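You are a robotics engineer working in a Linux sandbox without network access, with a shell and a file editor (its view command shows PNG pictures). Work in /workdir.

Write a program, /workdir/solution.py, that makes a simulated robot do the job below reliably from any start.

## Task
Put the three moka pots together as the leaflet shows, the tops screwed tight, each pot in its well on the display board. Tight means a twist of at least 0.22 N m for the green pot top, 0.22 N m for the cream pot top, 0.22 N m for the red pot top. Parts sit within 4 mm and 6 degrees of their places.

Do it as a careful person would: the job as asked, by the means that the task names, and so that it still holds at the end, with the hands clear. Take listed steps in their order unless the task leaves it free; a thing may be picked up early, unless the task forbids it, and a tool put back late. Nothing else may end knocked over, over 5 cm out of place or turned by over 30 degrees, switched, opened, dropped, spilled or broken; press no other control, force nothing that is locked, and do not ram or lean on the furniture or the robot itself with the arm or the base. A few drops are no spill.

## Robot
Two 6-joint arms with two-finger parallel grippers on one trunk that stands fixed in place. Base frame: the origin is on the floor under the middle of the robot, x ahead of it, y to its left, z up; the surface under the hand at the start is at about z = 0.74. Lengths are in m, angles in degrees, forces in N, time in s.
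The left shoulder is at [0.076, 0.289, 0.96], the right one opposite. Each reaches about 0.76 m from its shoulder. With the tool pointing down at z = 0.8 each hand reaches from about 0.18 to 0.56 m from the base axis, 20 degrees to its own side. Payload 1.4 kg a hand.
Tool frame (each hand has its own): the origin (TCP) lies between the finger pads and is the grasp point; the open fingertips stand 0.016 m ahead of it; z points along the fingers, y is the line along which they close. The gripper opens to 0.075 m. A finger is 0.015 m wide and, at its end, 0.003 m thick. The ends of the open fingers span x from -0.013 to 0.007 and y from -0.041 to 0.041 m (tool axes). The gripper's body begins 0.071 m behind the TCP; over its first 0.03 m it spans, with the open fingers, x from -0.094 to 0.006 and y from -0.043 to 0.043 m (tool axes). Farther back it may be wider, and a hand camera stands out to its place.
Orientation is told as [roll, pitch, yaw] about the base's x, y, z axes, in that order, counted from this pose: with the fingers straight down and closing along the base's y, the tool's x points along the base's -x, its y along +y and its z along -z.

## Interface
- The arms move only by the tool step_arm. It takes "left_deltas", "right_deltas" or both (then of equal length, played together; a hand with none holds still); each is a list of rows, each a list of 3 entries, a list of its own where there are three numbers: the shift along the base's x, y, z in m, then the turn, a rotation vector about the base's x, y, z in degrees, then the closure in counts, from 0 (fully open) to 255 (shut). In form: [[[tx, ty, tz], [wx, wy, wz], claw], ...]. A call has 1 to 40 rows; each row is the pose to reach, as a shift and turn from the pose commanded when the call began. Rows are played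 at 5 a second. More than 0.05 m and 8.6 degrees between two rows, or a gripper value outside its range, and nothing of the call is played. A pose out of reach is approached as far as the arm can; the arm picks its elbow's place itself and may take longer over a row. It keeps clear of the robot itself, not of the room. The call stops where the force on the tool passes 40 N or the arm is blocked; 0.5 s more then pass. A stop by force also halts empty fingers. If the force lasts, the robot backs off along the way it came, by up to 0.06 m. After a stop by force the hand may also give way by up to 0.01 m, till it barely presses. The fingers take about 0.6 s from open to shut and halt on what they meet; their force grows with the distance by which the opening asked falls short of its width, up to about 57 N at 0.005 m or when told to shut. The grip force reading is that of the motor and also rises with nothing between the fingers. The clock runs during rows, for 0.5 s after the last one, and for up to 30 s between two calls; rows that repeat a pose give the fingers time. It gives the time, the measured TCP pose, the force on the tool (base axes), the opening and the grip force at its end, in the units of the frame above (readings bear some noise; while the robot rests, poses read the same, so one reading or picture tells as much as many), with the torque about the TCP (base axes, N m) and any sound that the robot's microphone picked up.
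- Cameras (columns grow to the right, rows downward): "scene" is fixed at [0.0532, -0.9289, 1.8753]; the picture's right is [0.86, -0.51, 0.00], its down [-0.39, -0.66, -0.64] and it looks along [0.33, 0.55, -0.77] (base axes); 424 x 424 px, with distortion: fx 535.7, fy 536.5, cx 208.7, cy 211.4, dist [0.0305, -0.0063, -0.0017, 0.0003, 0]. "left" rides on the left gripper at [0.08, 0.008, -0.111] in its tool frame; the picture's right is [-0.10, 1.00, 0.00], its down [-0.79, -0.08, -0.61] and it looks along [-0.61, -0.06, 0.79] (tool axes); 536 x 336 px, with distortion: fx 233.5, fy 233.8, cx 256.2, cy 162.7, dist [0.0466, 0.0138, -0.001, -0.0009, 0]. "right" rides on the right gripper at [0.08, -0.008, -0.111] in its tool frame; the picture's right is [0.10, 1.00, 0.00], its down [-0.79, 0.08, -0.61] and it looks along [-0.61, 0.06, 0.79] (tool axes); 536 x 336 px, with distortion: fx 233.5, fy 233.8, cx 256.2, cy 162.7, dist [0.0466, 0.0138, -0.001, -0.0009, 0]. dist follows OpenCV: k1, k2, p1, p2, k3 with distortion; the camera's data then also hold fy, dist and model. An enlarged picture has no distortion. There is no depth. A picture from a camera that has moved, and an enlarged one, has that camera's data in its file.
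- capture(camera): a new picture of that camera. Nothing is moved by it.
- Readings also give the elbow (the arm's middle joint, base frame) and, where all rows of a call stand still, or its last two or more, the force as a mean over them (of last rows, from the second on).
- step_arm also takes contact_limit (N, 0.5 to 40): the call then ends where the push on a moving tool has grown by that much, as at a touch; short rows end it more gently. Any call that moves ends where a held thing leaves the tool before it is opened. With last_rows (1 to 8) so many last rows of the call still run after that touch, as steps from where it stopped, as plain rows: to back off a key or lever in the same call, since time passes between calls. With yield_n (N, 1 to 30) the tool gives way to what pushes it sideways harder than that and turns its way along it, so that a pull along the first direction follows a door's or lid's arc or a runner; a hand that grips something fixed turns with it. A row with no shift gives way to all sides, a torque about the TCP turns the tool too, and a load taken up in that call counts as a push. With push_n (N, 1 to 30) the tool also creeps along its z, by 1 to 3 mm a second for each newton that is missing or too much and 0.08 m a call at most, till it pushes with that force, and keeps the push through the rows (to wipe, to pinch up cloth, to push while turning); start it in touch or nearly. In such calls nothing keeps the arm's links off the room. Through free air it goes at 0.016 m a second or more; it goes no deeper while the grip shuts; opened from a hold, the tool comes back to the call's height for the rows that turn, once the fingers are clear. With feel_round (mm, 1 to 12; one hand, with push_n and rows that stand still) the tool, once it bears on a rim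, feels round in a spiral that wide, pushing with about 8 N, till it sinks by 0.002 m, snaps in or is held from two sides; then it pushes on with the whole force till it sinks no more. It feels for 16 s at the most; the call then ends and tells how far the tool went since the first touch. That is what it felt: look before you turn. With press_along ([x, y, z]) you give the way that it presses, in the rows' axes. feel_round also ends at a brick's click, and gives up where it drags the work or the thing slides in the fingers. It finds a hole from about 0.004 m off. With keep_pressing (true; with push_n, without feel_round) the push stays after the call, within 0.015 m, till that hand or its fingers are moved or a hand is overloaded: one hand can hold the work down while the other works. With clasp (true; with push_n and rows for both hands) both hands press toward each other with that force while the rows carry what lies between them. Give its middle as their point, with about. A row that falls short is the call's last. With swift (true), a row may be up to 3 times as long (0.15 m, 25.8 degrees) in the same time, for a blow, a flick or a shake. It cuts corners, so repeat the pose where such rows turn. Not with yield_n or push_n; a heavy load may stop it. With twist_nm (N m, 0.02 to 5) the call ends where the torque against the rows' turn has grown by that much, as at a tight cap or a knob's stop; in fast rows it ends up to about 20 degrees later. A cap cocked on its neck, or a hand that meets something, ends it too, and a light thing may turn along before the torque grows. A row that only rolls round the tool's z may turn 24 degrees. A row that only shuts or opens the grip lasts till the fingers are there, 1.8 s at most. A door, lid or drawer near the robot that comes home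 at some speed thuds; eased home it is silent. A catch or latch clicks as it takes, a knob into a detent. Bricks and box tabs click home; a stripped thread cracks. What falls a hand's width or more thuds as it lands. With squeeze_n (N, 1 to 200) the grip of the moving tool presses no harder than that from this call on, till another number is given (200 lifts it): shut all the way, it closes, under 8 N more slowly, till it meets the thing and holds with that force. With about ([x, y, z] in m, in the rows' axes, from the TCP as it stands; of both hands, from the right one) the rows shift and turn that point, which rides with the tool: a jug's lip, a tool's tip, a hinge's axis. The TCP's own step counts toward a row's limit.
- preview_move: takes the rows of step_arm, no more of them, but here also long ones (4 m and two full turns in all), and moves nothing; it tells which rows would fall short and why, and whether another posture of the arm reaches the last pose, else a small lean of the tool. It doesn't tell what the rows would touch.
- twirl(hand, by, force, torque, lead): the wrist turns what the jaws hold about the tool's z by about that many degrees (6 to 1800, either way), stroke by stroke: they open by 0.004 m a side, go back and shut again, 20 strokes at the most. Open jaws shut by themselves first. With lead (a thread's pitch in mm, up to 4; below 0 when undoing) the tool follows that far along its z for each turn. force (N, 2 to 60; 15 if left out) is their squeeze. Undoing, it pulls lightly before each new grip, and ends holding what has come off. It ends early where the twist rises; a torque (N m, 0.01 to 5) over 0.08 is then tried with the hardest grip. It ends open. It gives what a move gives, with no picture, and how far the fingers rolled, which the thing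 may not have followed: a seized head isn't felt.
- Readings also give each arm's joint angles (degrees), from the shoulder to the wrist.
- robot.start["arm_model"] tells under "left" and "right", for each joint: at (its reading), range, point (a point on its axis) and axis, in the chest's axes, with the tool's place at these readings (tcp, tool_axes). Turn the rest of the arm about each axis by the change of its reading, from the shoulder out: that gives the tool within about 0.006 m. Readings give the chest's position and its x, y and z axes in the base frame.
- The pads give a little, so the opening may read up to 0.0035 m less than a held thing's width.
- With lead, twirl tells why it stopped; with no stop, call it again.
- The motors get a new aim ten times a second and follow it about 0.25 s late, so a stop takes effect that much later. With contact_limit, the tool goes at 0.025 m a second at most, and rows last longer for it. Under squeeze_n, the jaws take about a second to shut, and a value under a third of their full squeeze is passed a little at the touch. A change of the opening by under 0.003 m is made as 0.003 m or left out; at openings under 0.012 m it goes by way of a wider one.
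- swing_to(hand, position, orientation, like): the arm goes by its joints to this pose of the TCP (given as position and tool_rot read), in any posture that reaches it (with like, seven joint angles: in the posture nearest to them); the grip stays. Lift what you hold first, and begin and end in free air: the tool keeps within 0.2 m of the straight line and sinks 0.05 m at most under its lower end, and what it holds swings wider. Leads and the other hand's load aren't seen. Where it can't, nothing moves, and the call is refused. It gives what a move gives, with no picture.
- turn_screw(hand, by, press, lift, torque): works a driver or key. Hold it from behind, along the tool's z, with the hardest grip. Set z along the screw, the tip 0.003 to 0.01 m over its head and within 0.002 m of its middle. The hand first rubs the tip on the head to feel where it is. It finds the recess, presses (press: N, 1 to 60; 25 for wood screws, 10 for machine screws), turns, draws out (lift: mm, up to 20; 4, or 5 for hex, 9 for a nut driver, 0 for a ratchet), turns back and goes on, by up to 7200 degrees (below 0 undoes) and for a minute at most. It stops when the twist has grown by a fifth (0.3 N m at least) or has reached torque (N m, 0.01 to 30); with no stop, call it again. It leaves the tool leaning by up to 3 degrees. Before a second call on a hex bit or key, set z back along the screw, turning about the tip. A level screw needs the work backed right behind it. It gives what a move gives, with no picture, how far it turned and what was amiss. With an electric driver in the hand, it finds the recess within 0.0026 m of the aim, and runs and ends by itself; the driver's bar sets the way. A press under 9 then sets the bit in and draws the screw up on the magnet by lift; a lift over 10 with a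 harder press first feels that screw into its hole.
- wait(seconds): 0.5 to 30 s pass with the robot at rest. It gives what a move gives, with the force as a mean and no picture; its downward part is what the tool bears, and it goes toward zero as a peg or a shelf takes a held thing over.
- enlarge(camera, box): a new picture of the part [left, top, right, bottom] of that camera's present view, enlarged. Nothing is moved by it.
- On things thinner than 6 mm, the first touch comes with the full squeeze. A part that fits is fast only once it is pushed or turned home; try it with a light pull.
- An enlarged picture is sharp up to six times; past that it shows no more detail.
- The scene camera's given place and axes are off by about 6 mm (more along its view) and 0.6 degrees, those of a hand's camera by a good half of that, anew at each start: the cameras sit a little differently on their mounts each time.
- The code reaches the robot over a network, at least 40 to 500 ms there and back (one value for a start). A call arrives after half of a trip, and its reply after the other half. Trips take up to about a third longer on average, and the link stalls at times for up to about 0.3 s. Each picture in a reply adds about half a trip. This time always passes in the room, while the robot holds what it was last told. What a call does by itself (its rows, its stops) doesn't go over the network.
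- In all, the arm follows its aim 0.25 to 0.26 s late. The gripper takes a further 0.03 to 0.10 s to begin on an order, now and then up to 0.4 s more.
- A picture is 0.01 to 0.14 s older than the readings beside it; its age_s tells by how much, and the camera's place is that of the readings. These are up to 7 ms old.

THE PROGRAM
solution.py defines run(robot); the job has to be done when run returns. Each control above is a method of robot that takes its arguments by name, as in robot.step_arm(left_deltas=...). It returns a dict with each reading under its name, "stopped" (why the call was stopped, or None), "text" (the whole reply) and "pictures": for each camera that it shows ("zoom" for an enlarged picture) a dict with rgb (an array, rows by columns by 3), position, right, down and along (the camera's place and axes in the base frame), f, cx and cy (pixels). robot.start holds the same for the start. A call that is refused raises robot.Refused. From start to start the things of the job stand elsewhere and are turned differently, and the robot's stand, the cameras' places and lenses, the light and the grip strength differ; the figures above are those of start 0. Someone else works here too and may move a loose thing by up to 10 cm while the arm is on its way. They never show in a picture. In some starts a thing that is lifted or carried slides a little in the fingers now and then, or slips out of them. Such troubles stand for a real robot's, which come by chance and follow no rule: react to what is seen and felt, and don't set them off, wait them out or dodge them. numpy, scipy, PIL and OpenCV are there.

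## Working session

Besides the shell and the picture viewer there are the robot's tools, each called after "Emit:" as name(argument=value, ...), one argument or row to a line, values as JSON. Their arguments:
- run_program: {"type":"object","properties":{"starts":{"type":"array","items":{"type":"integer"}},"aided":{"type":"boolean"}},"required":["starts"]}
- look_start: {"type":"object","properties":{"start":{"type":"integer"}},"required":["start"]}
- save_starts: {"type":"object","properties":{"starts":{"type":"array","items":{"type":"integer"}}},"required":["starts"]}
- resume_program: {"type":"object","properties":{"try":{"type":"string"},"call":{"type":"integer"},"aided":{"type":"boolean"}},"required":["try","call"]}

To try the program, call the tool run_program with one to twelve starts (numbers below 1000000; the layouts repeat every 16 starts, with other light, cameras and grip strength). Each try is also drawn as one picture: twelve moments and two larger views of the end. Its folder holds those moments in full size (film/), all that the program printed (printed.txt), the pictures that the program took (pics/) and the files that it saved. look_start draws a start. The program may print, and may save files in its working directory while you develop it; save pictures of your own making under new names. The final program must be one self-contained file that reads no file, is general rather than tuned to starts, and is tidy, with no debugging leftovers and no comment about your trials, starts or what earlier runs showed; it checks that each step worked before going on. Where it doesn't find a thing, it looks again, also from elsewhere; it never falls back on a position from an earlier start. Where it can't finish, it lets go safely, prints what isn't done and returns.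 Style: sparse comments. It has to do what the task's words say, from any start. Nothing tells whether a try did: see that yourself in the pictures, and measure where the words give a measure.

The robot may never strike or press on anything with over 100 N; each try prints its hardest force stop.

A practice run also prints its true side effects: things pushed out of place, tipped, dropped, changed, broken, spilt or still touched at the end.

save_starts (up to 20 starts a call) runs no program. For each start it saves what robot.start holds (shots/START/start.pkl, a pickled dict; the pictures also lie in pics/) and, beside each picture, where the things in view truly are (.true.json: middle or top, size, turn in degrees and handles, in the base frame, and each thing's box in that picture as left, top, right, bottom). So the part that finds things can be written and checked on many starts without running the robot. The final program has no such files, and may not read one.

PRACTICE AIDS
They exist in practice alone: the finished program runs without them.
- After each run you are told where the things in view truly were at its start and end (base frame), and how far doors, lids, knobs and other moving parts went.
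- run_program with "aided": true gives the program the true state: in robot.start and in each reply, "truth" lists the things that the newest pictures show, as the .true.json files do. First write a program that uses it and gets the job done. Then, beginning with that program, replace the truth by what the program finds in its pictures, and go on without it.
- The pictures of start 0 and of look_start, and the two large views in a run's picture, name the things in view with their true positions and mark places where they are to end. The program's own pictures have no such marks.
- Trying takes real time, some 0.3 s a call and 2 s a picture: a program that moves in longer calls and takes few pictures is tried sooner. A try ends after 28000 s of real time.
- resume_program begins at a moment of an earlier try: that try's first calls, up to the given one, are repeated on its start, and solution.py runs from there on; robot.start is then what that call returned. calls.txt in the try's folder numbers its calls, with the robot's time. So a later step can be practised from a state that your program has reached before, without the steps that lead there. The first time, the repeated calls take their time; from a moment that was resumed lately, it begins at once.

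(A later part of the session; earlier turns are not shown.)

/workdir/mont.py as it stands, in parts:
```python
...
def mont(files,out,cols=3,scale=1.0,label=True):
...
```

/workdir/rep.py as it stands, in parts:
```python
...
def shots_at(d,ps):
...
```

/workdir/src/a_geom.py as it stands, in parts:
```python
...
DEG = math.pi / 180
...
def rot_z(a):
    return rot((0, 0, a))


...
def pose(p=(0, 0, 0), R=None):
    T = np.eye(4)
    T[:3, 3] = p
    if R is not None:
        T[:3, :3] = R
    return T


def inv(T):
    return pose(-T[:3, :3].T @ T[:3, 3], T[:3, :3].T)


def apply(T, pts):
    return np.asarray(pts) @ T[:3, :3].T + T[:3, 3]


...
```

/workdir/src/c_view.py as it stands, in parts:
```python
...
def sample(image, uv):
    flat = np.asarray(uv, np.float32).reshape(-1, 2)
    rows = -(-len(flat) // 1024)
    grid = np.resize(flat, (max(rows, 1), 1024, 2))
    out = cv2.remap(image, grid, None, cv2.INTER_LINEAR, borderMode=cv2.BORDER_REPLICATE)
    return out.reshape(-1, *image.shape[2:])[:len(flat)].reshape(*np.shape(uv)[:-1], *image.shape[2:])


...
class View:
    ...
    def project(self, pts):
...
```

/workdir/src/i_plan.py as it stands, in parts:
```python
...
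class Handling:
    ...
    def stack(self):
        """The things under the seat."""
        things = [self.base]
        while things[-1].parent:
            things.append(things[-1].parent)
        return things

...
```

```bash
cd /workdir && cat pics.py rep.py; python pics.py 0.8 020_start39 83 84 85 86 87 88 89 && cat src/g_find.py src/c_view.py src/e_camera.py
```

```text
import sys,glob,os
from mont import mont
fs=[]
for a in sys.argv[2:]:
    if 'start' in a: files=sorted([f for f in glob.glob(f'/workdir/runs/{a}/pics/*.png') if not os.path.basename(f).startswith('000_')],key=lambda f:int(os.path.basename(f).split('_')[0]))
    else: fs.append(files[int(a)-1])
if os.path.exists('tmp/a.png'): os.remove('tmp/a.png')
mont(fs,'tmp/a.png',min(len(fs),3),float(sys.argv[1]))
# replay of a recorded try: replay(folder, upto picture, hook)
from off import *
import os
from PIL import Image
class End(BaseException): pass
class Replay:
    class Refused(Exception): pass
    def __init__(s,d,upto):
        s.start,s.rec=pickle.load(open(f'/workdir/runs/{d}/rec.pkl','rb'));s.i=0;s.upto=upto;s.last=None;s.p=0
        s.files=sorted([f for f in glob.glob(f'/workdir/runs/{d}/pics/*.png') if not os.path.basename(f).startswith('000_')],key=lambda f:int(os.path.basename(f).split('_')[0]))
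    def step_arm(s,**k):
        if s.i<len(s.rec) and s.rec[s.i][0]=='step_arm': s.last=s.rec[s.i][2];s.i+=1
        return s.last
    def capture(s,**k):
        while s.i<len(s.rec) and not s.rec[s.i][2]['pictures']: s.i+=1
        if s.i>=len(s.rec) or s.p>=s.upto: raise End
        r=s.rec[s.i][2];s.i+=1;s.p+=1;s.truth=r.get('truth')
        return {**r,'pictures':{c:{**p,'rgb':np.array(Image.open(s.files[p['rgb']-1]).convert('RGB'))} for c,p in r['pictures'].items()}}
    enlarge=capture
def overlay(room,shot,s=1):
    im=None;back=inv(shot.pose)
    for t,T,bl in shot.camera.in_view(shot.view,room.known) if shot.angles is None or shot.angles is shot.camera.parent.angles else [(t,back@t.pose,()) for t in room.known]:
        im=draw(shot.view,visible_outline(shot.view,t.shape,T,bl)[0],im,s)
    return im if im is not None else shot.view.rgb.astype(np.uint8)
def replay(d,upto,show=(),verbose=()):
    R=Replay(d,upto);job=Job(R);ims=[];learn=Room.learn
    def L(room,shots,*a,**k):
        r=learn(room,shots,*a,**k)
        if R.p in show and len(shots)==1:
            ims.append(overlay(room,shots[0]));print(R.p,{t.shape.name:'%.2f %.2f %d'%s for t,s in r.items()})
        job.shots=shots
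        return r
    Room.learn=L
    try: job.work()
    except End: pass
    except Trouble as e: print(e)
    Room.learn=learn
    if ims:
        if os.path.exists('tmp/a.png'): os.remove('tmp/a.png')
        mont(ims,'tmp/a.png',min(3,len(ims)),1)
    return job
if __name__=="__main__" and len(sys.argv)>2:
    ps=list(map(int,sys.argv[2:]));replay(sys.argv[1],max(ps),ps)
def tname(n):
    k=n.split()[-1]
    return 'display board' if k=='board' else n if k not in KINDS else n.split()[0]+' '+k
def shots_at(d,ps):
    R=Replay(d,1e9);room=Room(R);tr={};p=0;want={}
    for k,kw,r in R.rec:
        if k=='step_arm': last=r
        if r['pictures']:
            p+=1
            if p<=max(ps):
                for x in r.get('truth') or (): tr[tname(x['name'])]=x
            if p in ps: want[p]=(kw['camera'],last,{**list(r['pictures'].values())[0],'rgb':np.array(Image.open(R.files[p-1]).convert('RGB'))})
    room.known=[t.put(tpose(tr[t.shape.name]),spread(1,1,.3,.05,.05,.5*(t is room.board))) for t in [room.board]+room.parts if t.shape.name in tr and tr[t.shape.name]['tilt']<5]
    shots=[]
    for p in ps:
        c,last,pic=want[p];a=room.arms[c=='right'];a.note(last);a.camera.picture=lambda box=None:View(pic);shots.append(room.look(a))
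    room.learn(shots)
    return room,shots,tr


# ---------------------------------------------------------------- finding things

TABLE = 0.74
CELL = 0.0012
GRID = np.stack(np.meshgrid(np.arange(0.13, 0.86, CELL), np.arange(-0.76, 0.76, CELL), indexing="ij"), -1)


def from_above(view, camera_pose, z):
    """The picture's edges, and where it shows anything, laid on a level plane."""
    coarse = GRID[::8, ::8]
    seen = apply(inv(camera_pose), np.dstack([coarse, np.full(coarse.shape[:2], z)]))
    uv = np.where(seen[..., 2:] > 0.02, view.project(seen), -1e4).astype(np.float32)
    uv = cv2.warpAffine(uv, 8 * np.eye(2, 3), GRID.shape[1::-1], borderValue=(-1e4, -1e4))
    clear = cv2.erode(cv2.remap(view.clear, uv, None, cv2.INTER_NEAREST), None)
    return edge_field(cv2.remap(view.smooth, uv, None, cv2.INTER_LINEAR)) * clear[..., None], clear


def match(field, pts, tangents):
    """How well level edges fit with their origin at each cell of the plane."""
    cells = np.round(pts[:, :2] / CELL).astype(int)
    half = np.abs(cells).max(0) + 3
    angle = 2 * np.arctan2(-tangents[:, 1], tangents[:, 0])
    score = 0
    for k, part in enumerate((np.cos(angle), np.sin(angle))):
        kernel = np.zeros(2 * half + 1, np.float32)
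        np.add.at(kernel, tuple((cells + half).T), part / len(pts))
        score = score + cv2.filter2D(field[..., k], -1, cv2.GaussianBlur(kernel, (0, 0), 0.7),
                                     borderType=cv2.BORDER_CONSTANT)
    return score


def peaks(score, count, least):
    cells = np.argwhere((score == cv2.dilate(score, np.ones((21, 21)))) & (score > least))
    return [(score[i, j], GRID[i, j]) for i, j in sorted(cells, key=lambda c: -score[tuple(c)])[:count]]


class Shot:
    """A picture, and where its camera was as far as is known by now."""

    def __init__(self, view, camera):
        self.view, self.camera = view, camera
        self.angles = None if camera.parent is None else camera.parent.angles

    @property
    def pose(self):
        return self.camera.local if self.angles is None else self.camera.parent.truly(self.angles) @ self.camera.local

    def observe(self, things):
        chain = self.camera.parent
        if chain is None:
            return self.camera.observe(self.view, things)
        present = chain.angles
        chain.set(self.angles)
        sights = self.camera.observe(self.view, things)
        chain.set(present)
        return sights

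    def colours(self, pts):
        """The picture's colours at points of the room, and whether they are in view."""
        seen = apply(inv(self.pose), pts)
        uv = self.view.project(seen)
        return sample(self.view.smooth, uv), (sample(self.view.clear, uv) > 0.99) & (seen[..., 2] > 0.02)


def right_colour(shot, shape, T):
    eye = apply(inv(T), shot.pose[:3, 3])
    for pts, wanted in shape.patches:
        colours, seen = shot.colours(apply(T, pts))
        seen &= ~shape.hides(pts, eye)
        if seen.sum() > 5:
            r, g, b = colours[seen].T + 5
            low, middle, high = np.percentile(g / np.maximum(r, b), (12, 50, 88))
            dark = np.percentile(r, 20) < 135
            tests = {"green": high > (1 if dark else 1.08), "red": low < 0.55, "plain": 0.55 < middle < 1.08, "black": dark}
            if not tests[wanted]:
                return False
    return True


def judge(shots, shape, T, others):
    """How well all the pictures bear out that the shape stands at T."""
    total, weight, slack = 0.0, 0.3, 2 if isinstance(shape, Round) else 4
    cov = spread(slack, slack, slack / 2, 0, 0, 4 * (T[2, 2] < 0.9))
    for shot in shots:
        back = inv(shot.pose)
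        M = twice(back[:3, :3])
        mark = apply(back @ T, shape.mark)
        blockers = [(o.shape, back @ o.pose) for o in others if in_line(shape, mark, o.shape, apply(back @ o.pose, o.mark))]
        result = fit(shot.view, shape, back @ T, M @ cov @ M.T, blockers)
        if result is not None:
            share = result.share * min(1.0, 0.001 * shot.view.focal[0] / norm(mark))
            total += share * result.quality * (1 if right_colour(shot, shape, T) else 0.4)
            weight += share
    return total / weight


def round_guesses(shots, shape, foot):
    rim = shape.mark[2]
    rings = joined([(*circle(r, z, 150), 1) for r, z, _ in shape.rings if abs(z - rim) < 0.002])
    total, weight = 0, 0.5
    for shot in shots:
        field, clear = from_above(shot.view, shot.pose, foot + rim)
        score = match(field, *rings[:2])
        total = total + 0.3 * score + 0.7 * cv2.dilate(score, None)
        weight = weight + cv2.blur(clear, (40, 40))
    return [pose((*xy, foot)) for _, xy in peaks(total / weight, 20, 0.12)]


def lying_guesses(shots, shape, lean, near):
    """Likely poses of a part that lies on its side near a place."""
    rest = above(pose(R=rot_y(lean)), (shape.profile @ (math.sin(lean), -math.cos(lean))).max())
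    rest[0, 3] = -apply(rest, shape.mark)[0] / 2
    tiles, steps = (np.array([(x, y, 0) for x in side for y in side])
                    for side in (0.05 * np.arange(-3, 4), 0.0025 * np.arange(-10, 11)))
    guesses = []
    for tile, yaw in itertools.product(tiles + (*near[:2], TABLE), np.arange(0, 360, 15) * DEG):
        T, score = pose(tile, rot_z(yaw)) @ rest, np.zeros(len(steps))
        for view, back in ((shot.view, inv(shot.pose)) for shot in shots):
            shifts = view.project(apply(back, tile + steps + 0.02 * UP))
            if sample(view.clear, shifts).any():
                pts, tangents, weights, share = visible_outline(view, shape, back @ T, spacing=0.005)
                if share > 0.3:
                    uv, normals = view.trace(pts, tangents)
                    support = view.support(uv + (shifts - shifts.mean(0))[:, None], normals, 0.9)
                    score += share * support @ balanced(normals, weights)
        guesses.append((score.max(), pose(steps[score.argmax()]) @ T))
    return [T for _, T in sorted(guesses, key=lambda g: -g[0])[:100]]


def board_guesses(shots, board):
    planes = [from_above(shot.view, shot.pose, TABLE + board.height) for shot in shots]
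    field = cv2.GaussianBlur(sum(p[0] for p in planes) / (sum(p[1] for p in planes) + 0.3)[..., None], (0, 0), 1)
    pts, tangents, _ = board.outline(None, 0.004)
    turns = np.array([rot_z(a) for a in np.arange(0, 360, 0.5) * DEG])
    tx, ty = np.moveaxis(tangents @ turns.transpose(0, 2, 1), 2, 0)[:2]
    guesses = []
    for well, radius in zip(board.wells, board.well_radii):
        for _, xy in peaks(match(field, *circle(radius, 0, 150)), 8, 0.05):
            cells = (((pts - well) @ turns.transpose(0, 2, 1))[..., :2] + xy - GRID[0, 0]) / CELL
            f = sample(field, cells[..., ::-1])
            score = (f[..., 0] * (tx * tx - ty * ty) - 2 * f[..., 1] * tx * ty).mean(1)
            guesses.append((score.max(), pose((*xy, TABLE), turns[score.argmax()]) @ pose(-well)))
    return [T for _, T in sorted(guesses, key=lambda g: -g[0])[:4]]


def leaflet_guess(shots, leaflet):
    inner, outer = (np.vstack([segment(a, b, 10)[0] for a, b in zip(c, c[1:] + c[:1])])
                    for c in (leaflet.corners(-0.016), leaflet.corners(0.016)))
    best, steps = np.array([0.65, 0, 0]), np.array([0.015, 0.025, 3 * DEG])
    for count, band in ((12, 1), (4, 0.6), (4, 0.25)):
        grid = best + steps * np.stack(np.meshgrid(*[np.arange(-count, count + 1)] * 3), -1).reshape(-1, 3)
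        turns = Rotation.from_rotvec(-grid[:, 2:] * UP).as_matrix()
        places = np.column_stack([grid[:, :2], np.full(len(grid), TABLE)])[:, None]
        score = 0
        for shot in shots:
            (a, seen_a), (b, seen_b) = (shot.colours((inner + outer + s * band * (outer - inner)) / 2 @ turns + places)
                                        for s in (-1, 1))
            score = score + (np.clip((a - b).min(2), -60, 60) * (seen_a & seen_b)).sum(1)
        best, steps = grid[score.argmax()], steps / 3
    return pose((*best[:2], TABLE), rot_z(best[2]))


def handle_turn(shots, top):
    """The turn about its axis that lays a top's handle on a dark bar in the pictures, and the bar's contrast."""
    angles = np.arange(-180, 180) * DEG
    pts, tangents = (a @ Rotation.from_rotvec(-angles[:, None] * UP).as_matrix() for a in top.shape.handle)
    score = 0
    for shot in shots:
        eye = apply(inv(top.pose), shot.pose[:3, 3])
        across = np.cross(tangents, pts - eye)
        across /= np.linalg.norm(across, axis=2, keepdims=True)
        colours, seen = shot.colours(apply(top.pose, [pts + d * across for d in (-0.008, 0.008, -0.0035, 0.0035)]))
        tone = np.log(colours.max(3) + 30)
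        seen = seen.all(0) & ~top.shape.hides(pts.reshape(-1, 3), eye).reshape(pts.shape[:2])
        score = score + (np.clip(tone[:2].min(0) - tone[2:].mean(0), -0.3, 0.8) * seen).mean(1)
    score = ndimage.gaussian_filter1d(score, 1.5, mode="wrap")
    return angles[score.argmax()], score.max()


# ---------------------------------------------------------------- pictures

def sample(image, uv):
    flat = np.asarray(uv, np.float32).reshape(-1, 2)
    rows = -(-len(flat) // 1024)
    grid = np.resize(flat, (max(rows, 1), 1024, 2))
    out = cv2.remap(image, grid, None, cv2.INTER_LINEAR, borderMode=cv2.BORDER_REPLICATE)
    return out.reshape(-1, *image.shape[2:])[:len(flat)].reshape(*np.shape(uv)[:-1], *image.shape[2:])


def edge_field(image):
    """Edge strength, saturated, as a vector at twice the edge normal's angle."""
    tone = np.log(image + 40)
    gx, gy = cv2.Scharr(tone, -1, 1, 0, scale=1 / 32), cv2.Scharr(tone, -1, 0, 1, scale=1 / 32)
    a, b = (cv2.transform(part, np.ones((1, 3))) for part in (gx * gx - gy * gy, 2 * gx * gy))
    power = cv2.magnitude(a, b)
    level = 0.5 * power + cv2.GaussianBlur(power, (0, 0), 2) + 0.03 ** 2
    return cv2.merge([a / level, b / level])


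class View:
    """A picture with its lens; all points are given in the camera's own frame."""

    def __init__(self, picture):
        self.rgb = np.asarray(picture["rgb"], np.float32)
        self.size = np.array(self.rgb.shape[1::-1])
        self.focal = np.array([picture["f"], picture.get("fy", picture["f"])])
        self.centre = np.array([picture["cx"], picture["cy"]]) - 0.5
        self.dist = np.asarray(picture.get("dist", np.zeros(5)), float)
        axes = np.array([picture["right"], picture["down"], picture["along"]]).T
        self.given = pose(picture["position"], Rotation.from_matrix(axes).as_matrix())
        self.smooth = cv2.GaussianBlur(self.rgb, (0, 0), 0.7)
        self.clear = np.ones(self.rgb.shape[:2], np.float32)
        self.clear[:3] = self.clear[-3:] = self.clear[:, :3] = self.clear[:, -3:] = 0
        self.fields = {}

    def project(self, pts):
        pts = np.asarray(pts)
        xy = np.clip(pts[..., :2] / np.maximum(pts[..., 2:], 1e-3), -3, 3)
        if self.dist.any():
            k1, k2, p1, p2, k3 = self.dist
            x, y = xy[..., 0], xy[..., 1]
            rr = np.minimum(x * x + y * y, 2.2)
            gain = 1 + rr * (k1 + rr * (k2 + rr * k3))
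            xy = np.stack([x * gain + 2 * p1 * x * y + p2 * (rr + 2 * x * x),
                           y * gain + 2 * p2 * x * y + p1 * (rr + 2 * y * y)], -1)
        return xy * self.focal + self.centre

    def rays(self, uv):
        xy = (np.asarray(uv, float).reshape(-1, 1, 2) - self.centre) / self.focal
        xy = cv2.undistortPoints(xy, np.eye(3), self.dist)[:, 0]
        return np.column_stack([xy, np.ones(len(xy))])

    def cover(self, solids):
        mask = np.zeros(self.clear.shape, np.uint8)
        for corners in solids:
            cv2.fillConvexPoly(mask, cv2.convexHull(np.round(self.project(corners)).astype(np.int32)), 1)
        self.clear *= 1 - cv2.dilate(mask, np.ones((5, 5), np.uint8))

    def trace(self, pts, tangents):
        """Pixels and unit normals of edge points."""
        uv = self.project(pts)
        t = self.project(pts + 1e-4 * tangents) - uv
        t /= np.linalg.norm(t, axis=-1, keepdims=True) + 1e-12
        return uv, t[..., ::-1] * (1, -1)

    def field(self, blur=0.0):
        if blur not in self.fields:
            self.fields[blur] = cv2.GaussianBlur(self.field(), (0, 0), blur) if blur else edge_field(self.smooth)
        return self.fields[blur]

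    def support(self, uv, normals, blur=0.0):
        f = sample(self.field(blur), uv)
        nx, ny = normals[..., 0], normals[..., 1]
        return f[..., 0] * (nx * nx - ny * ny) + f[..., 1] * 2 * nx * ny

    def edges(self, uv, normals, reach):
        """Offset of the nearest clear edge along each normal, and its weight."""
        steps = np.arange(-math.ceil(reach) - 1.5, math.ceil(reach) + 1.6, 0.5)
        line = uv[:, None] + steps[:, None] * normals[:, None]
        along = (normals[:, ::-1] * (1, -1))[:, None]
        colour = sum(sample(self.smooth, line + k * along) for k in (-1, 0, 1)) / 3
        slope = np.linalg.norm(colour[:, 3:] - colour[:, :-3], axis=2) / 1.5
        where = (steps[3:] + steps[:-3])[1:-1] / 2
        before, here, after = slope[:, :-2], slope[:, 1:-1], slope[:, 2:]
        peak = (here >= before) & (here > after)
        best = (peak * np.sqrt(here) * np.exp(-0.5 * (where / (0.7 * reach)) ** 2)).argmax(1)
        i = np.arange(len(uv))
        a, b, c = before[i, best], here[i, best], after[i, best]
        offset = where[best] + 0.25 * np.clip((c - a) / (2 * b - a - c + 1e-6), -1, 1)
        return offset, peak[i, best] * b * b / (b * b + 50)


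def balanced(normals, weights):
    """Weights that sum to one and give each direction of edge about the same say."""
    bins = (np.arctan2(normals[:, 1], normals[:, 0]) % math.pi * 1.9).astype(int)
    weights = weights / (np.bincount(bins, weights)[bins] + 0.1 * weights.sum())
    return weights / weights.sum()


def shifted(T, x, pivot):
    """T moved by x: a shift, and a turn about the pivot, both in the frame that T lies in."""
    R = rot(x[3:])
    return pose(pivot + x[:3] - R @ pivot, R) @ T


def visible_outline(view, shape, T, blockers=(), spacing=0.002):
    pts, tangents, weights = shape.outline(inv(T)[:3, 3], spacing)
    pts, tangents = apply(T, pts), tangents @ T[:3, :3].T
    seen = (sample(view.clear, view.project(pts)) > 0.99) & (pts[:, 2] > 0.02)
    for other, place in blockers:
        back = inv(place)
        seen &= ~other.hides(apply(back, pts), back[:3, 3])
    share = weights[seen].sum() / max(weights.sum(), 1e-9)
    return pts[seen], tangents[seen], weights[seen], share


def edge_slopes(view, pts, tangents, pivot):
    """Pixels and normals of edge points, and how they move along these with a motion about the pivot."""
    uv, normals = view.trace(pts, tangents)
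    slope = np.stack([((view.project(pts + 1e-5 * e) - uv) * normals).sum(1) for e in np.eye(3)], 1) / 1e-5
    return uv, normals, np.hstack([slope, np.cross(pts - pivot, slope)])


def edge_equations(view, pts, tangents, weights, pivot, reach):
    """Normal equations for the small motion about the pivot that lays the points on edges."""
    uv, normals, J = edge_slopes(view, pts, tangents, pivot)
    offset, strength = view.edges(uv, normals, reach)
    w = weights * strength / (1 + (offset / (0.35 * reach)) ** 2) ** 2
    return J.T @ (J * w[:, None]), J.T @ (w * offset)


Sight = namedtuple("Sight", "quality share credible")


def in_line(shape, mark, other, other_mark):
    """Whether two shapes with these marks (camera frame) may overlap in a picture."""
    sizes = sum(math.hypot(s.radius, s.mark[2]) / norm(m) for s, m in ((shape, mark), (other, other_mark)))
    return norm(unit(mark) - unit(other_mark)) < sizes


class Camera(Frame):
    def __init__(self, estimate, robot, name):
        super().__init__(estimate)
        self.robot, self.name = robot, name

    def picture(self, box=None):
        if box is None:
            return View(self.robot.capture(camera=self.name)["pictures"][self.name])
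        return View(self.robot.enlarge(camera=self.name, box=[int(b) for b in box])["pictures"]["zoom"])

    def mosaic(self, area):
        """One sharp picture of the points of an area, put together from enlarged ones."""
        whole = self.picture()
        seen = apply(inv(whole.given), area)
        uv = whole.project(seen)
        uv = uv[((uv > 0) & (uv < whole.size - 1)).all(1)]
        zoom = float(np.clip(np.median(seen[:, 2]) / whole.focal[0] / 0.0008, 2, 5))
        low, side = np.floor(uv.min(0)), int(whole.size.min() / zoom)
        size = tuple(int(n) for n in (uv.max(0) - low) * zoom)
        f, centre = whole.focal[0] * zoom, (whole.centre - low) * zoom
        total = np.zeros((*size[::-1], 4), np.float32)
        for cell in np.unique((uv - low) // (side - 8), axis=0):
            corner = np.clip(low + cell * (side - 8) - 4, 0, whole.size - side)
            tile = self.picture([*corner, *(corner + side)])
            fade = np.minimum(cv2.distanceTransform(tile.clear.astype(np.uint8), cv2.DIST_C, 3), 12)[..., None]
            scale = f / tile.focal[0]
            warp = np.column_stack([scale * np.eye(2), centre - scale * tile.centre])
            total += cv2.warpAffine(np.dstack([tile.rgb * fade, fade]), warp, size)
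        right, down, along, position = whole.given[:3].T
        view = View({"rgb": total[..., :3] / np.maximum(total[..., 3:], 1e-3), "f": f, "cx": centre[0] + 0.5,
                     "cy": centre[1] + 0.5, "right": right, "down": down, "along": along, "position": position})
        view.clear *= total[..., 3] > 3
        return view

    def expectation(self, thing, point=None):
        J = twice(self.pose[:3, :3].T) @ self.estimate.slope(
            thing, self, apply(thing.pose, thing.mark) if point is None else point)
        return J, J @ self.estimate.cov @ J.T

    def in_view(self, view, things):
        """The things that reach into the picture, each with its pose and with what may hide it."""
        back = inv(self.pose)
        poses = {t: back @ t.pose for t in things}
        marks = {t: apply(T, t.mark) for t, T in poses.items()}
        found = []
        for t in things:
            outside = np.abs(view.project(marks[t]) - view.size / 2) - view.size / 2
            if marks[t][2] > 0.03 and outside.max() < view.focal[0] * t.shape.radius / marks[t][2]:
                near = [o for o in things if o is not t and in_line(t.shape, marks[t], o.shape, marks[o])]
                found.append((t, poses[t], [(o.shape, poses[o]) for o in near]))
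        return found

    def align(self, view, things):
        """A first, coarse fit of the camera to all that it sees."""
        found = self.in_view(view, things)
        outlines = [visible_outline(view, t.shape, T, blockers) for t, T, blockers in found]
        if sum(len(o[0]) for o in outlines) < 40:
            return
        pts, tangents, weights = (np.concatenate([o[k] for o in outlines]) for k in range(3))
        pivot = pts.mean(0)
        J = sum(self.expectation(f[0], apply(self.pose, pivot))[0] * len(o[0]) for f, o in zip(found, outlines)) / len(pts)
        cov = J @ self.estimate.cov @ J.T
        slopes = edge_slopes(view, pts, tangents, pivot)[2]
        information = slopes.T @ slopes / len(pts)
        if np.trace(information @ cov) > 3 ** 2:
            x = search(view, pts, tangents, weights, pivot, cov, 400)
            self.estimate.update(J, information / 2, information @ x / 2)

    def measure(self, view, thing, blockers=()):
        """Fits one thing and, if the fit is credible, learns from it."""
        J, cov = self.expectation(thing)
        T = inv(self.pose) @ thing.pose
        floor = spread(0.15, 0.15, 0.5, 0.3, 0.3, 0.3) * max(1.0, norm(T[:3, 3]) / view.focal[0] / 0.0005) ** 2
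        result = fit(view, thing.shape, T, cov + 4 * floor, blockers)
        if result is None:
            return Sight(0.0, 0.0, False)
        information, pull, quality, share, points = result
        damping = np.linalg.inv(np.eye(6) + information @ floor)
        information, pull = damping @ information, damping @ pull
        x = np.linalg.solve(information + np.linalg.inv(100 * (cov + floor)), pull)
        surprise = x @ np.linalg.solve(np.eye(6) + information @ cov, information @ x)
        credible = quality > 0.28 and (share > 0.2 or points > 80) and surprise < 40
        if credible:
            self.estimate.update(J, information, pull)
        return Sight(quality, share, credible)

    def observe(self, view, things):
        self.align(view, [t for t in things if not t.held])
        found = self.in_view(view, things)
        found.sort(key=lambda f: -f[0].shape.radius / norm(f[1][:3, 3]))
        return {thing: self.measure(view, thing, blockers) for thing, _, blockers in found}
```

View /workdir/tmp/a.png

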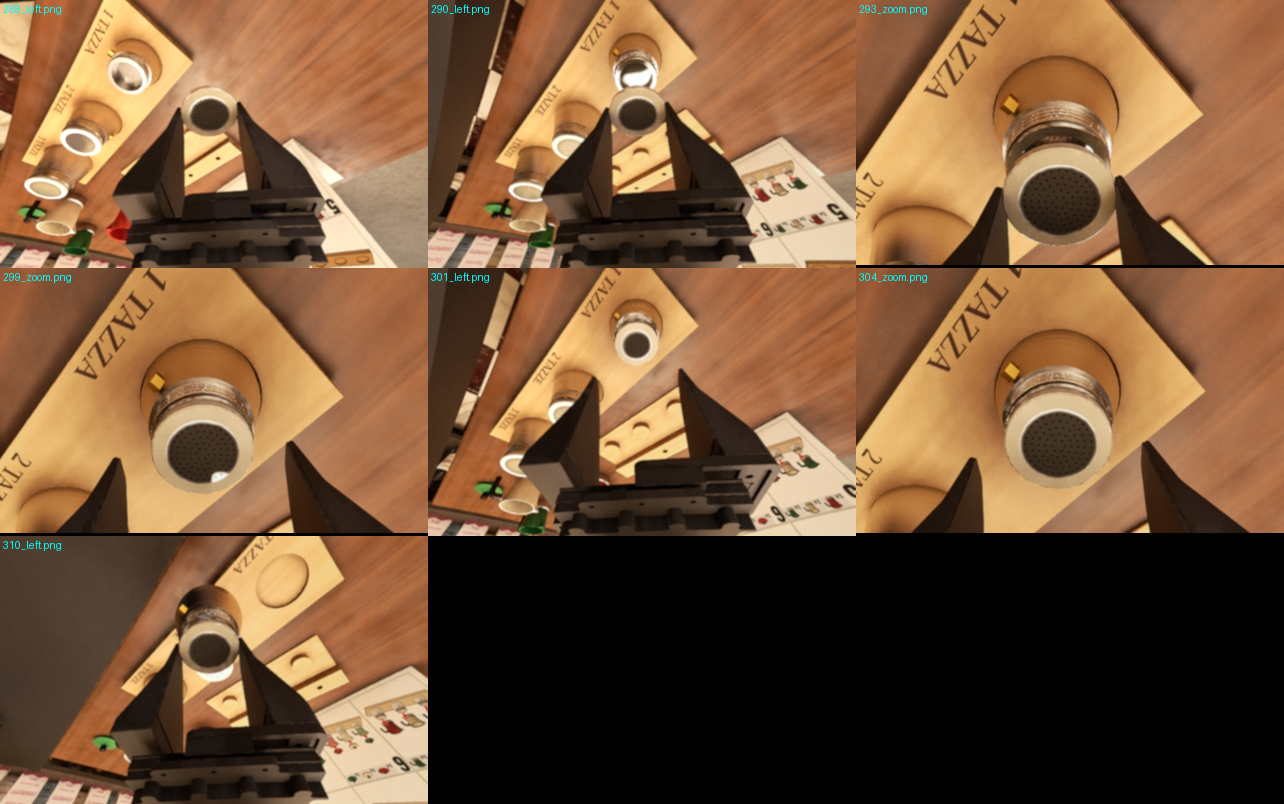

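```bash
cd /workdir && cat off.py t8.py mont.py ed.py build.sh; python - <<'E'
import json,glob,collections
c=collections.Counter()
for s in range(16):
    t=json.load(open(f'shots/{s}/pics/000_scene.true.json'))
    t=t['things'] if isinstance(t,dict) else t
    for x in t: c[x['name']]+=1
    print(s,'min x',min(round(x['centre'][0],3) for x in t),[ (x['centre'],x['yaw']) for x in t if 'board' in x['name']])
print(c)
E
```

```text
import glob,pickle,time,sys,json
for f in sorted(glob.glob('/workdir/src/*.py')): exec(compile(open(f).read(),f,'exec'))
from mont import mont
np.set_printoptions(precision=2,suppress=True,linewidth=190)
def tsize(n): return 0 if ('small' in n or 'green' in n) else 1 if ('medium' in n or 'cream' in n) else 2
def tshape(n): return Board() if 'board' in n else Round(n.split()[-1],tsize(n))
def tpose(t):
    c=np.array(t['centre']);c[2]=t['foot_top_z'][0];R=rot_z(t['yaw']*DEG)
    if 'pot top' in t['name']: c-=R@(.011,0,0)
    return pose(c,R)
def rd(r,h): return pose(r[h+'_position'],Rotation.from_euler('xyz',r[h+'_tool_rot'],degrees=True).as_matrix())
def draw(view,pts,im=None,s=1,col=(0,255,255)):
    if im is None: im=cv2.resize(view.rgb.astype(np.uint8),None,fx=s,fy=s,interpolation=cv2.INTER_CUBIC)
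    for u in np.round((view.project(pts)+.5)*s-.5).astype(int):
        if 0<=u[0]<im.shape[1] and 0<=u[1]<im.shape[0]: im[u[1],u[0]]=col
    return im
def unpack(p):
    v=View(p);v.clear=p['clear'].astype(np.float32);return v
def survey(k):
    d=pickle.load(open(glob.glob(f'/workdir/runs/01[67]_start{k}/survey.pkl')[0],'rb'))
    d['truth']={tshape(t['name']).name:tpose(t) for t in json.load(open(f'/workdir/shots/{k%16}/pics/000_scene.true.json'))['things']}
    return d
class Fake:
    def __init__(s,start): s.start=start
def setup(k,calib=False):
    d=survey(k);E=Filter();arms={h:Arm(Fake(d['start']),E,h) for h in ('left','right')};v=unpack(d['mosaic'])
    sc=Camera(E,None,'scene').put(v.given,spread(6,6,6,.5,.5,.5))
    for a,q in zip(arms.values(),d['q']): v.cover([apply(inv(v.given),c) for c in a.solids(q)])
    shots=[Shot(v,sc)]
    for h,gap,p in d['hand']:
        a=arms[h];a.camera.picture=lambda box=None:View(p);shots.append(Shot(a.picture(),a.camera))
    T={s.name:Frame(E,s) for s in [Board()]+[Round(kd,i) for kd in KINDS for i in range(3)]}
    if calib:
        for n,t in T.items(): t.put(d['truth'][n],spread(1,1,.3,.05,.05,.5 if t.shape.kind=='board' else 0))
        d['sights']=[s.observe(list(T.values())) for s in shots]
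    return d,E,arms,shots,T
cv2.setNumThreads(1)
# offline planner test with true places
from off import *
from lay import layout
import os
LEAF={}
if os.path.exists('tmp/leaf.pkl'): LEAF=pickle.load(open('tmp/leaf.pkl','rb'))
else:
    for k in range(16,32):
        d,E,arms,shots,T=setup(k);shots[0].camera.local=pickle.load(open(f'tmp/sp{k}.pkl','rb'))[0];LEAF[k-16]=leaflet_guess(shots[:1],Leaflet())
    pickle.dump(LEAF,open('tmp/leaf.pkl','wb'))
for k in map(int,sys.argv[1:]):
    room=Room(Fake(pickle.load(open(f'shots/{k}/start.pkl','rb'))));tr=layout(k);P=Planner(room);Z=np.zeros((6,6));t0=time.time()
    room.known=[t.put(tr[t.shape.name],Z) for t in [room.board]+room.parts]+[room.leaflet.put(LEAF[k],Z)]
    P.rack=[p['plate'].at[:2]+(.03,0) for p in room.pots];out=[]
    def go(a,T):
        try: r=P.route(a,a.chain.angles_for(T))
        except Trouble as e: return '!ROUTE'
        return ''
    for kind in KINDS:
        for pot in room.pots[::-1]:
            part=pot[kind];how=Handling(room,part)
            for _ in range(3):
                try: p=P.transfer(how)
                except Trouble as e: out.append('FAIL '+part.shape.name);break
                a=p.arm;a.command=a.chain.frames(DEG*np.array([50*a.side,-15,25,-10,0,0]))[6];a.gap=how.free;G=how.grasp(p.pick_yaw,p.tilt)
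                s=go(a,stations(G,how.depth)[0]);a.command=a.aim(stations(G,how.depth)[1]);part.put(inv(G)@part.pose,Z,a.chain);a.gap=how.width
                pt=how.seat() if p.spot is None else p.spot;H=upright(part.local,pt,p.put_yaw);s+=go(a,stations(H,how.entry*(p.spot is None))[0])
                out.append('%s%d:%s%.0f/%.0f%s%s'%(kind[0],part.shape.size,a.name[0].upper(),p.tilt/DEG,p.cost-p.tilt/DEG,'' if p.spot is None else '@%.2f,%.2f'%tuple(p.spot[:2]),s))
                part.put(H@part.local,Z)
                if p.spot is None: break
            part.put(pose(how.offset-(kind=='top')*.006*UP),Z,how.base)
            if kind=='top': a,y,s=P.turning(how);out.append('(%s%.0f r%.2f)'%(a.name[0],s/DEG,norm((part.at-a.chain.base)[:2])))
    print(k,'%.0fs'%(time.time()-t0),*out,flush=True)
import sys
from PIL import Image, ImageDraw
def mont(files,out,cols=3,scale=1.0,label=True):
    ims=[Image.open(f).convert('RGB') if isinstance(f,str) else Image.fromarray(f) for f in files]
    w=int(max(i.width for i in ims)*scale);h=int(max(i.height for i in ims)*scale)
    rows=(len(ims)+cols-1)//cols
    M=Image.new('RGB',(w*cols,h*rows))
    for k,i in enumerate(ims):
        i=i.resize((int(i.width*scale),int(i.height*scale)),Image.LANCZOS)
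        if label and isinstance(files[k],str): ImageDraw.Draw(i).text((3,3),files[k].split('/')[-1],fill=(0,255,255))
        M.paste(i,((k%cols)*w,(k//cols)*h))
    M.save(out)
if __name__=='__main__':
    mont(sys.argv[4:],sys.argv[1],int(sys.argv[2]),float(sys.argv[3]))
def sub(f,a,b,n=1):
    f='/workdir/src/'+f if '/' not in f else f
    s=open(f).read();assert s.count(a)>=1,(f,a);open(f,'w').write(s.replace(a,b,n))
#!/bin/bash
# build.sh [dev] [extra.py]
cd /workdir; (cat src/*.py; if [ "$1" = dev ]; then cat dev.py $2; fi) > solution.py; python -c "import solution" && wc -l solution.py
0 min x 0.327 [([0.355, -0.156, 0.749], -93.0)]
1 min x 0.293 [([0.323, -0.068, 0.749], -92.0)]
2 min x 0.221 [([0.275, -0.024, 0.749], -97.0)]
3 min x 0.33 [([0.358, -0.087, 0.749], -92.0)]
4 min x 0.299 [([0.304, -0.147, 0.749], -91.0)]
5 min x 0.284 [([0.335, -0.109, 0.749], -85.0)]
6 min x 0.311 [([0.338, -0.11, 0.749], -89.0)]
7 min x 0.257 [([0.275, -0.072, 0.749], -94.0)]
8 min x 0.244 [([0.291, -0.014, 0.749], -87.0)]
9 min x 0.223 [([0.247, 0.083, 0.749], -93.0)]
10 min x 0.282 [([0.316, -0.137, 0.749], 93.0)]
11 min x 0.285 [([0.337, -0.049, 0.749], -85.0)]
12 min x 0.249 [([0.249, 0.039, 0.749], -88.0)]
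13 min x 0.291 [([0.304, -0.13, 0.749], -92.0)]
14 min x 0.253 [([0.334, 0.032, 0.749], -87.0)]
15 min x 0.288 [([0.346, 0.034, 0.749], -88.0)]
Counter({'beech display board': 16, 'small boiler': 16, 'small coffee funnel': 16, 'small filter plate': 16, 'green pot lid': 16, 'medium boiler': 16, 'medium coffee funnel': 16, 'medium filter plate': 16, 'cream pot lid': 16, 'large boiler': 16, 'large coffee funnel': 16, 'large filter plate': 16, 'red pot lid': 16, 'green pot top': 16, 'cream pot top': 16, 'red pot top': 16})
```

```bash
cd /workdir && python mont.py tmp/a.png 4 0.8 $(for s in 0 2 3 7 9 10 12 15; do echo shots/$s/pics/000_scene.png; done)
```

```text
(no output)
```

View /workdir/tmp/a.png

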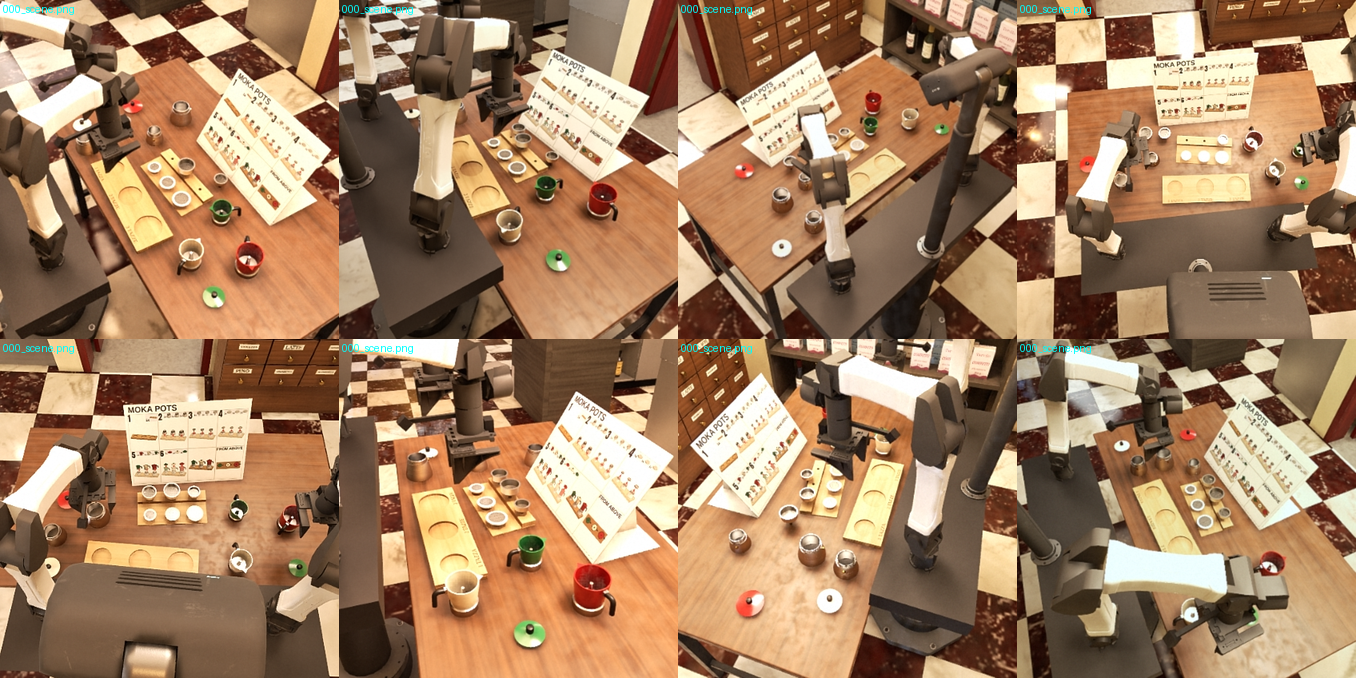

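```bash
cd /workdir
for s in 39 35 32; do grep -A2 "PICK.*plate" runs/020_start$s/log.txt | grep see | awk '{print $2}' | sed -n '2p;4p;6p' | tr '\n' ' '; echo; done; ls runs | tail -8; grep -A2 "PICK.*plate" runs/019*/log.txt | grep see | awk '{print $2}'
```

```text
p70 p76 p82 
p70 p76 p82 
p63 p69 p75 
017_start31
018_start4
019_start32
019_start34
019_start39
020_start32
020_start35
020_start39
p267
p268
p272
p273
```

```bash
cd /workdir && cat > t11.py <<'E'
from rep import *
# rectified close views of plates (orthographic at the plate's top), 10 px per mm
ims=[]
for d,ps in (('020_start39',(70,76,82)),('020_start35',(70,76,82)),('020_start32',(63,69,75))):
  for size,p in zip((2,1,0),ps):
    for pp in (p,p+4):
        room,shots,tr=shots_at(d,[pp-1,pp] if pp==p else [pp-2,pp]) if pp==p else shots_at(d,[pp])
        t=room.pots[size]['plate'];sh=shots[-1];n=t.shape.neck
        r=np.arange(-12,3,.1)/1000+n;a=np.arange(0,360,2)*DEG
        P=np.stack([r[:,None]*np.cos(a),r[:,None]*np.sin(a),np.full((len(r),len(a)),.0075)],-1)
        eye=apply(inv(t.pose),sh.pose[:3,3]);P=P@rot_z(math.atan2(eye[1],eye[0])).T
        im=sample(sh.view.rgb,sh.view.project(apply(inv(sh.pose)@t.pose,P))).astype(np.uint8).copy()
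        im[::10,::30]=(0,255,255);im[50,::6]=(255,0,255);im[120,::6]=(255,0,255)
        ims.append(im)
mont(ims,'tmp/a.png',6,1.3)
E
time python t11.py
```

```text
real	0m40.799s
user	0m48.089s
sys	0m4.752s
```

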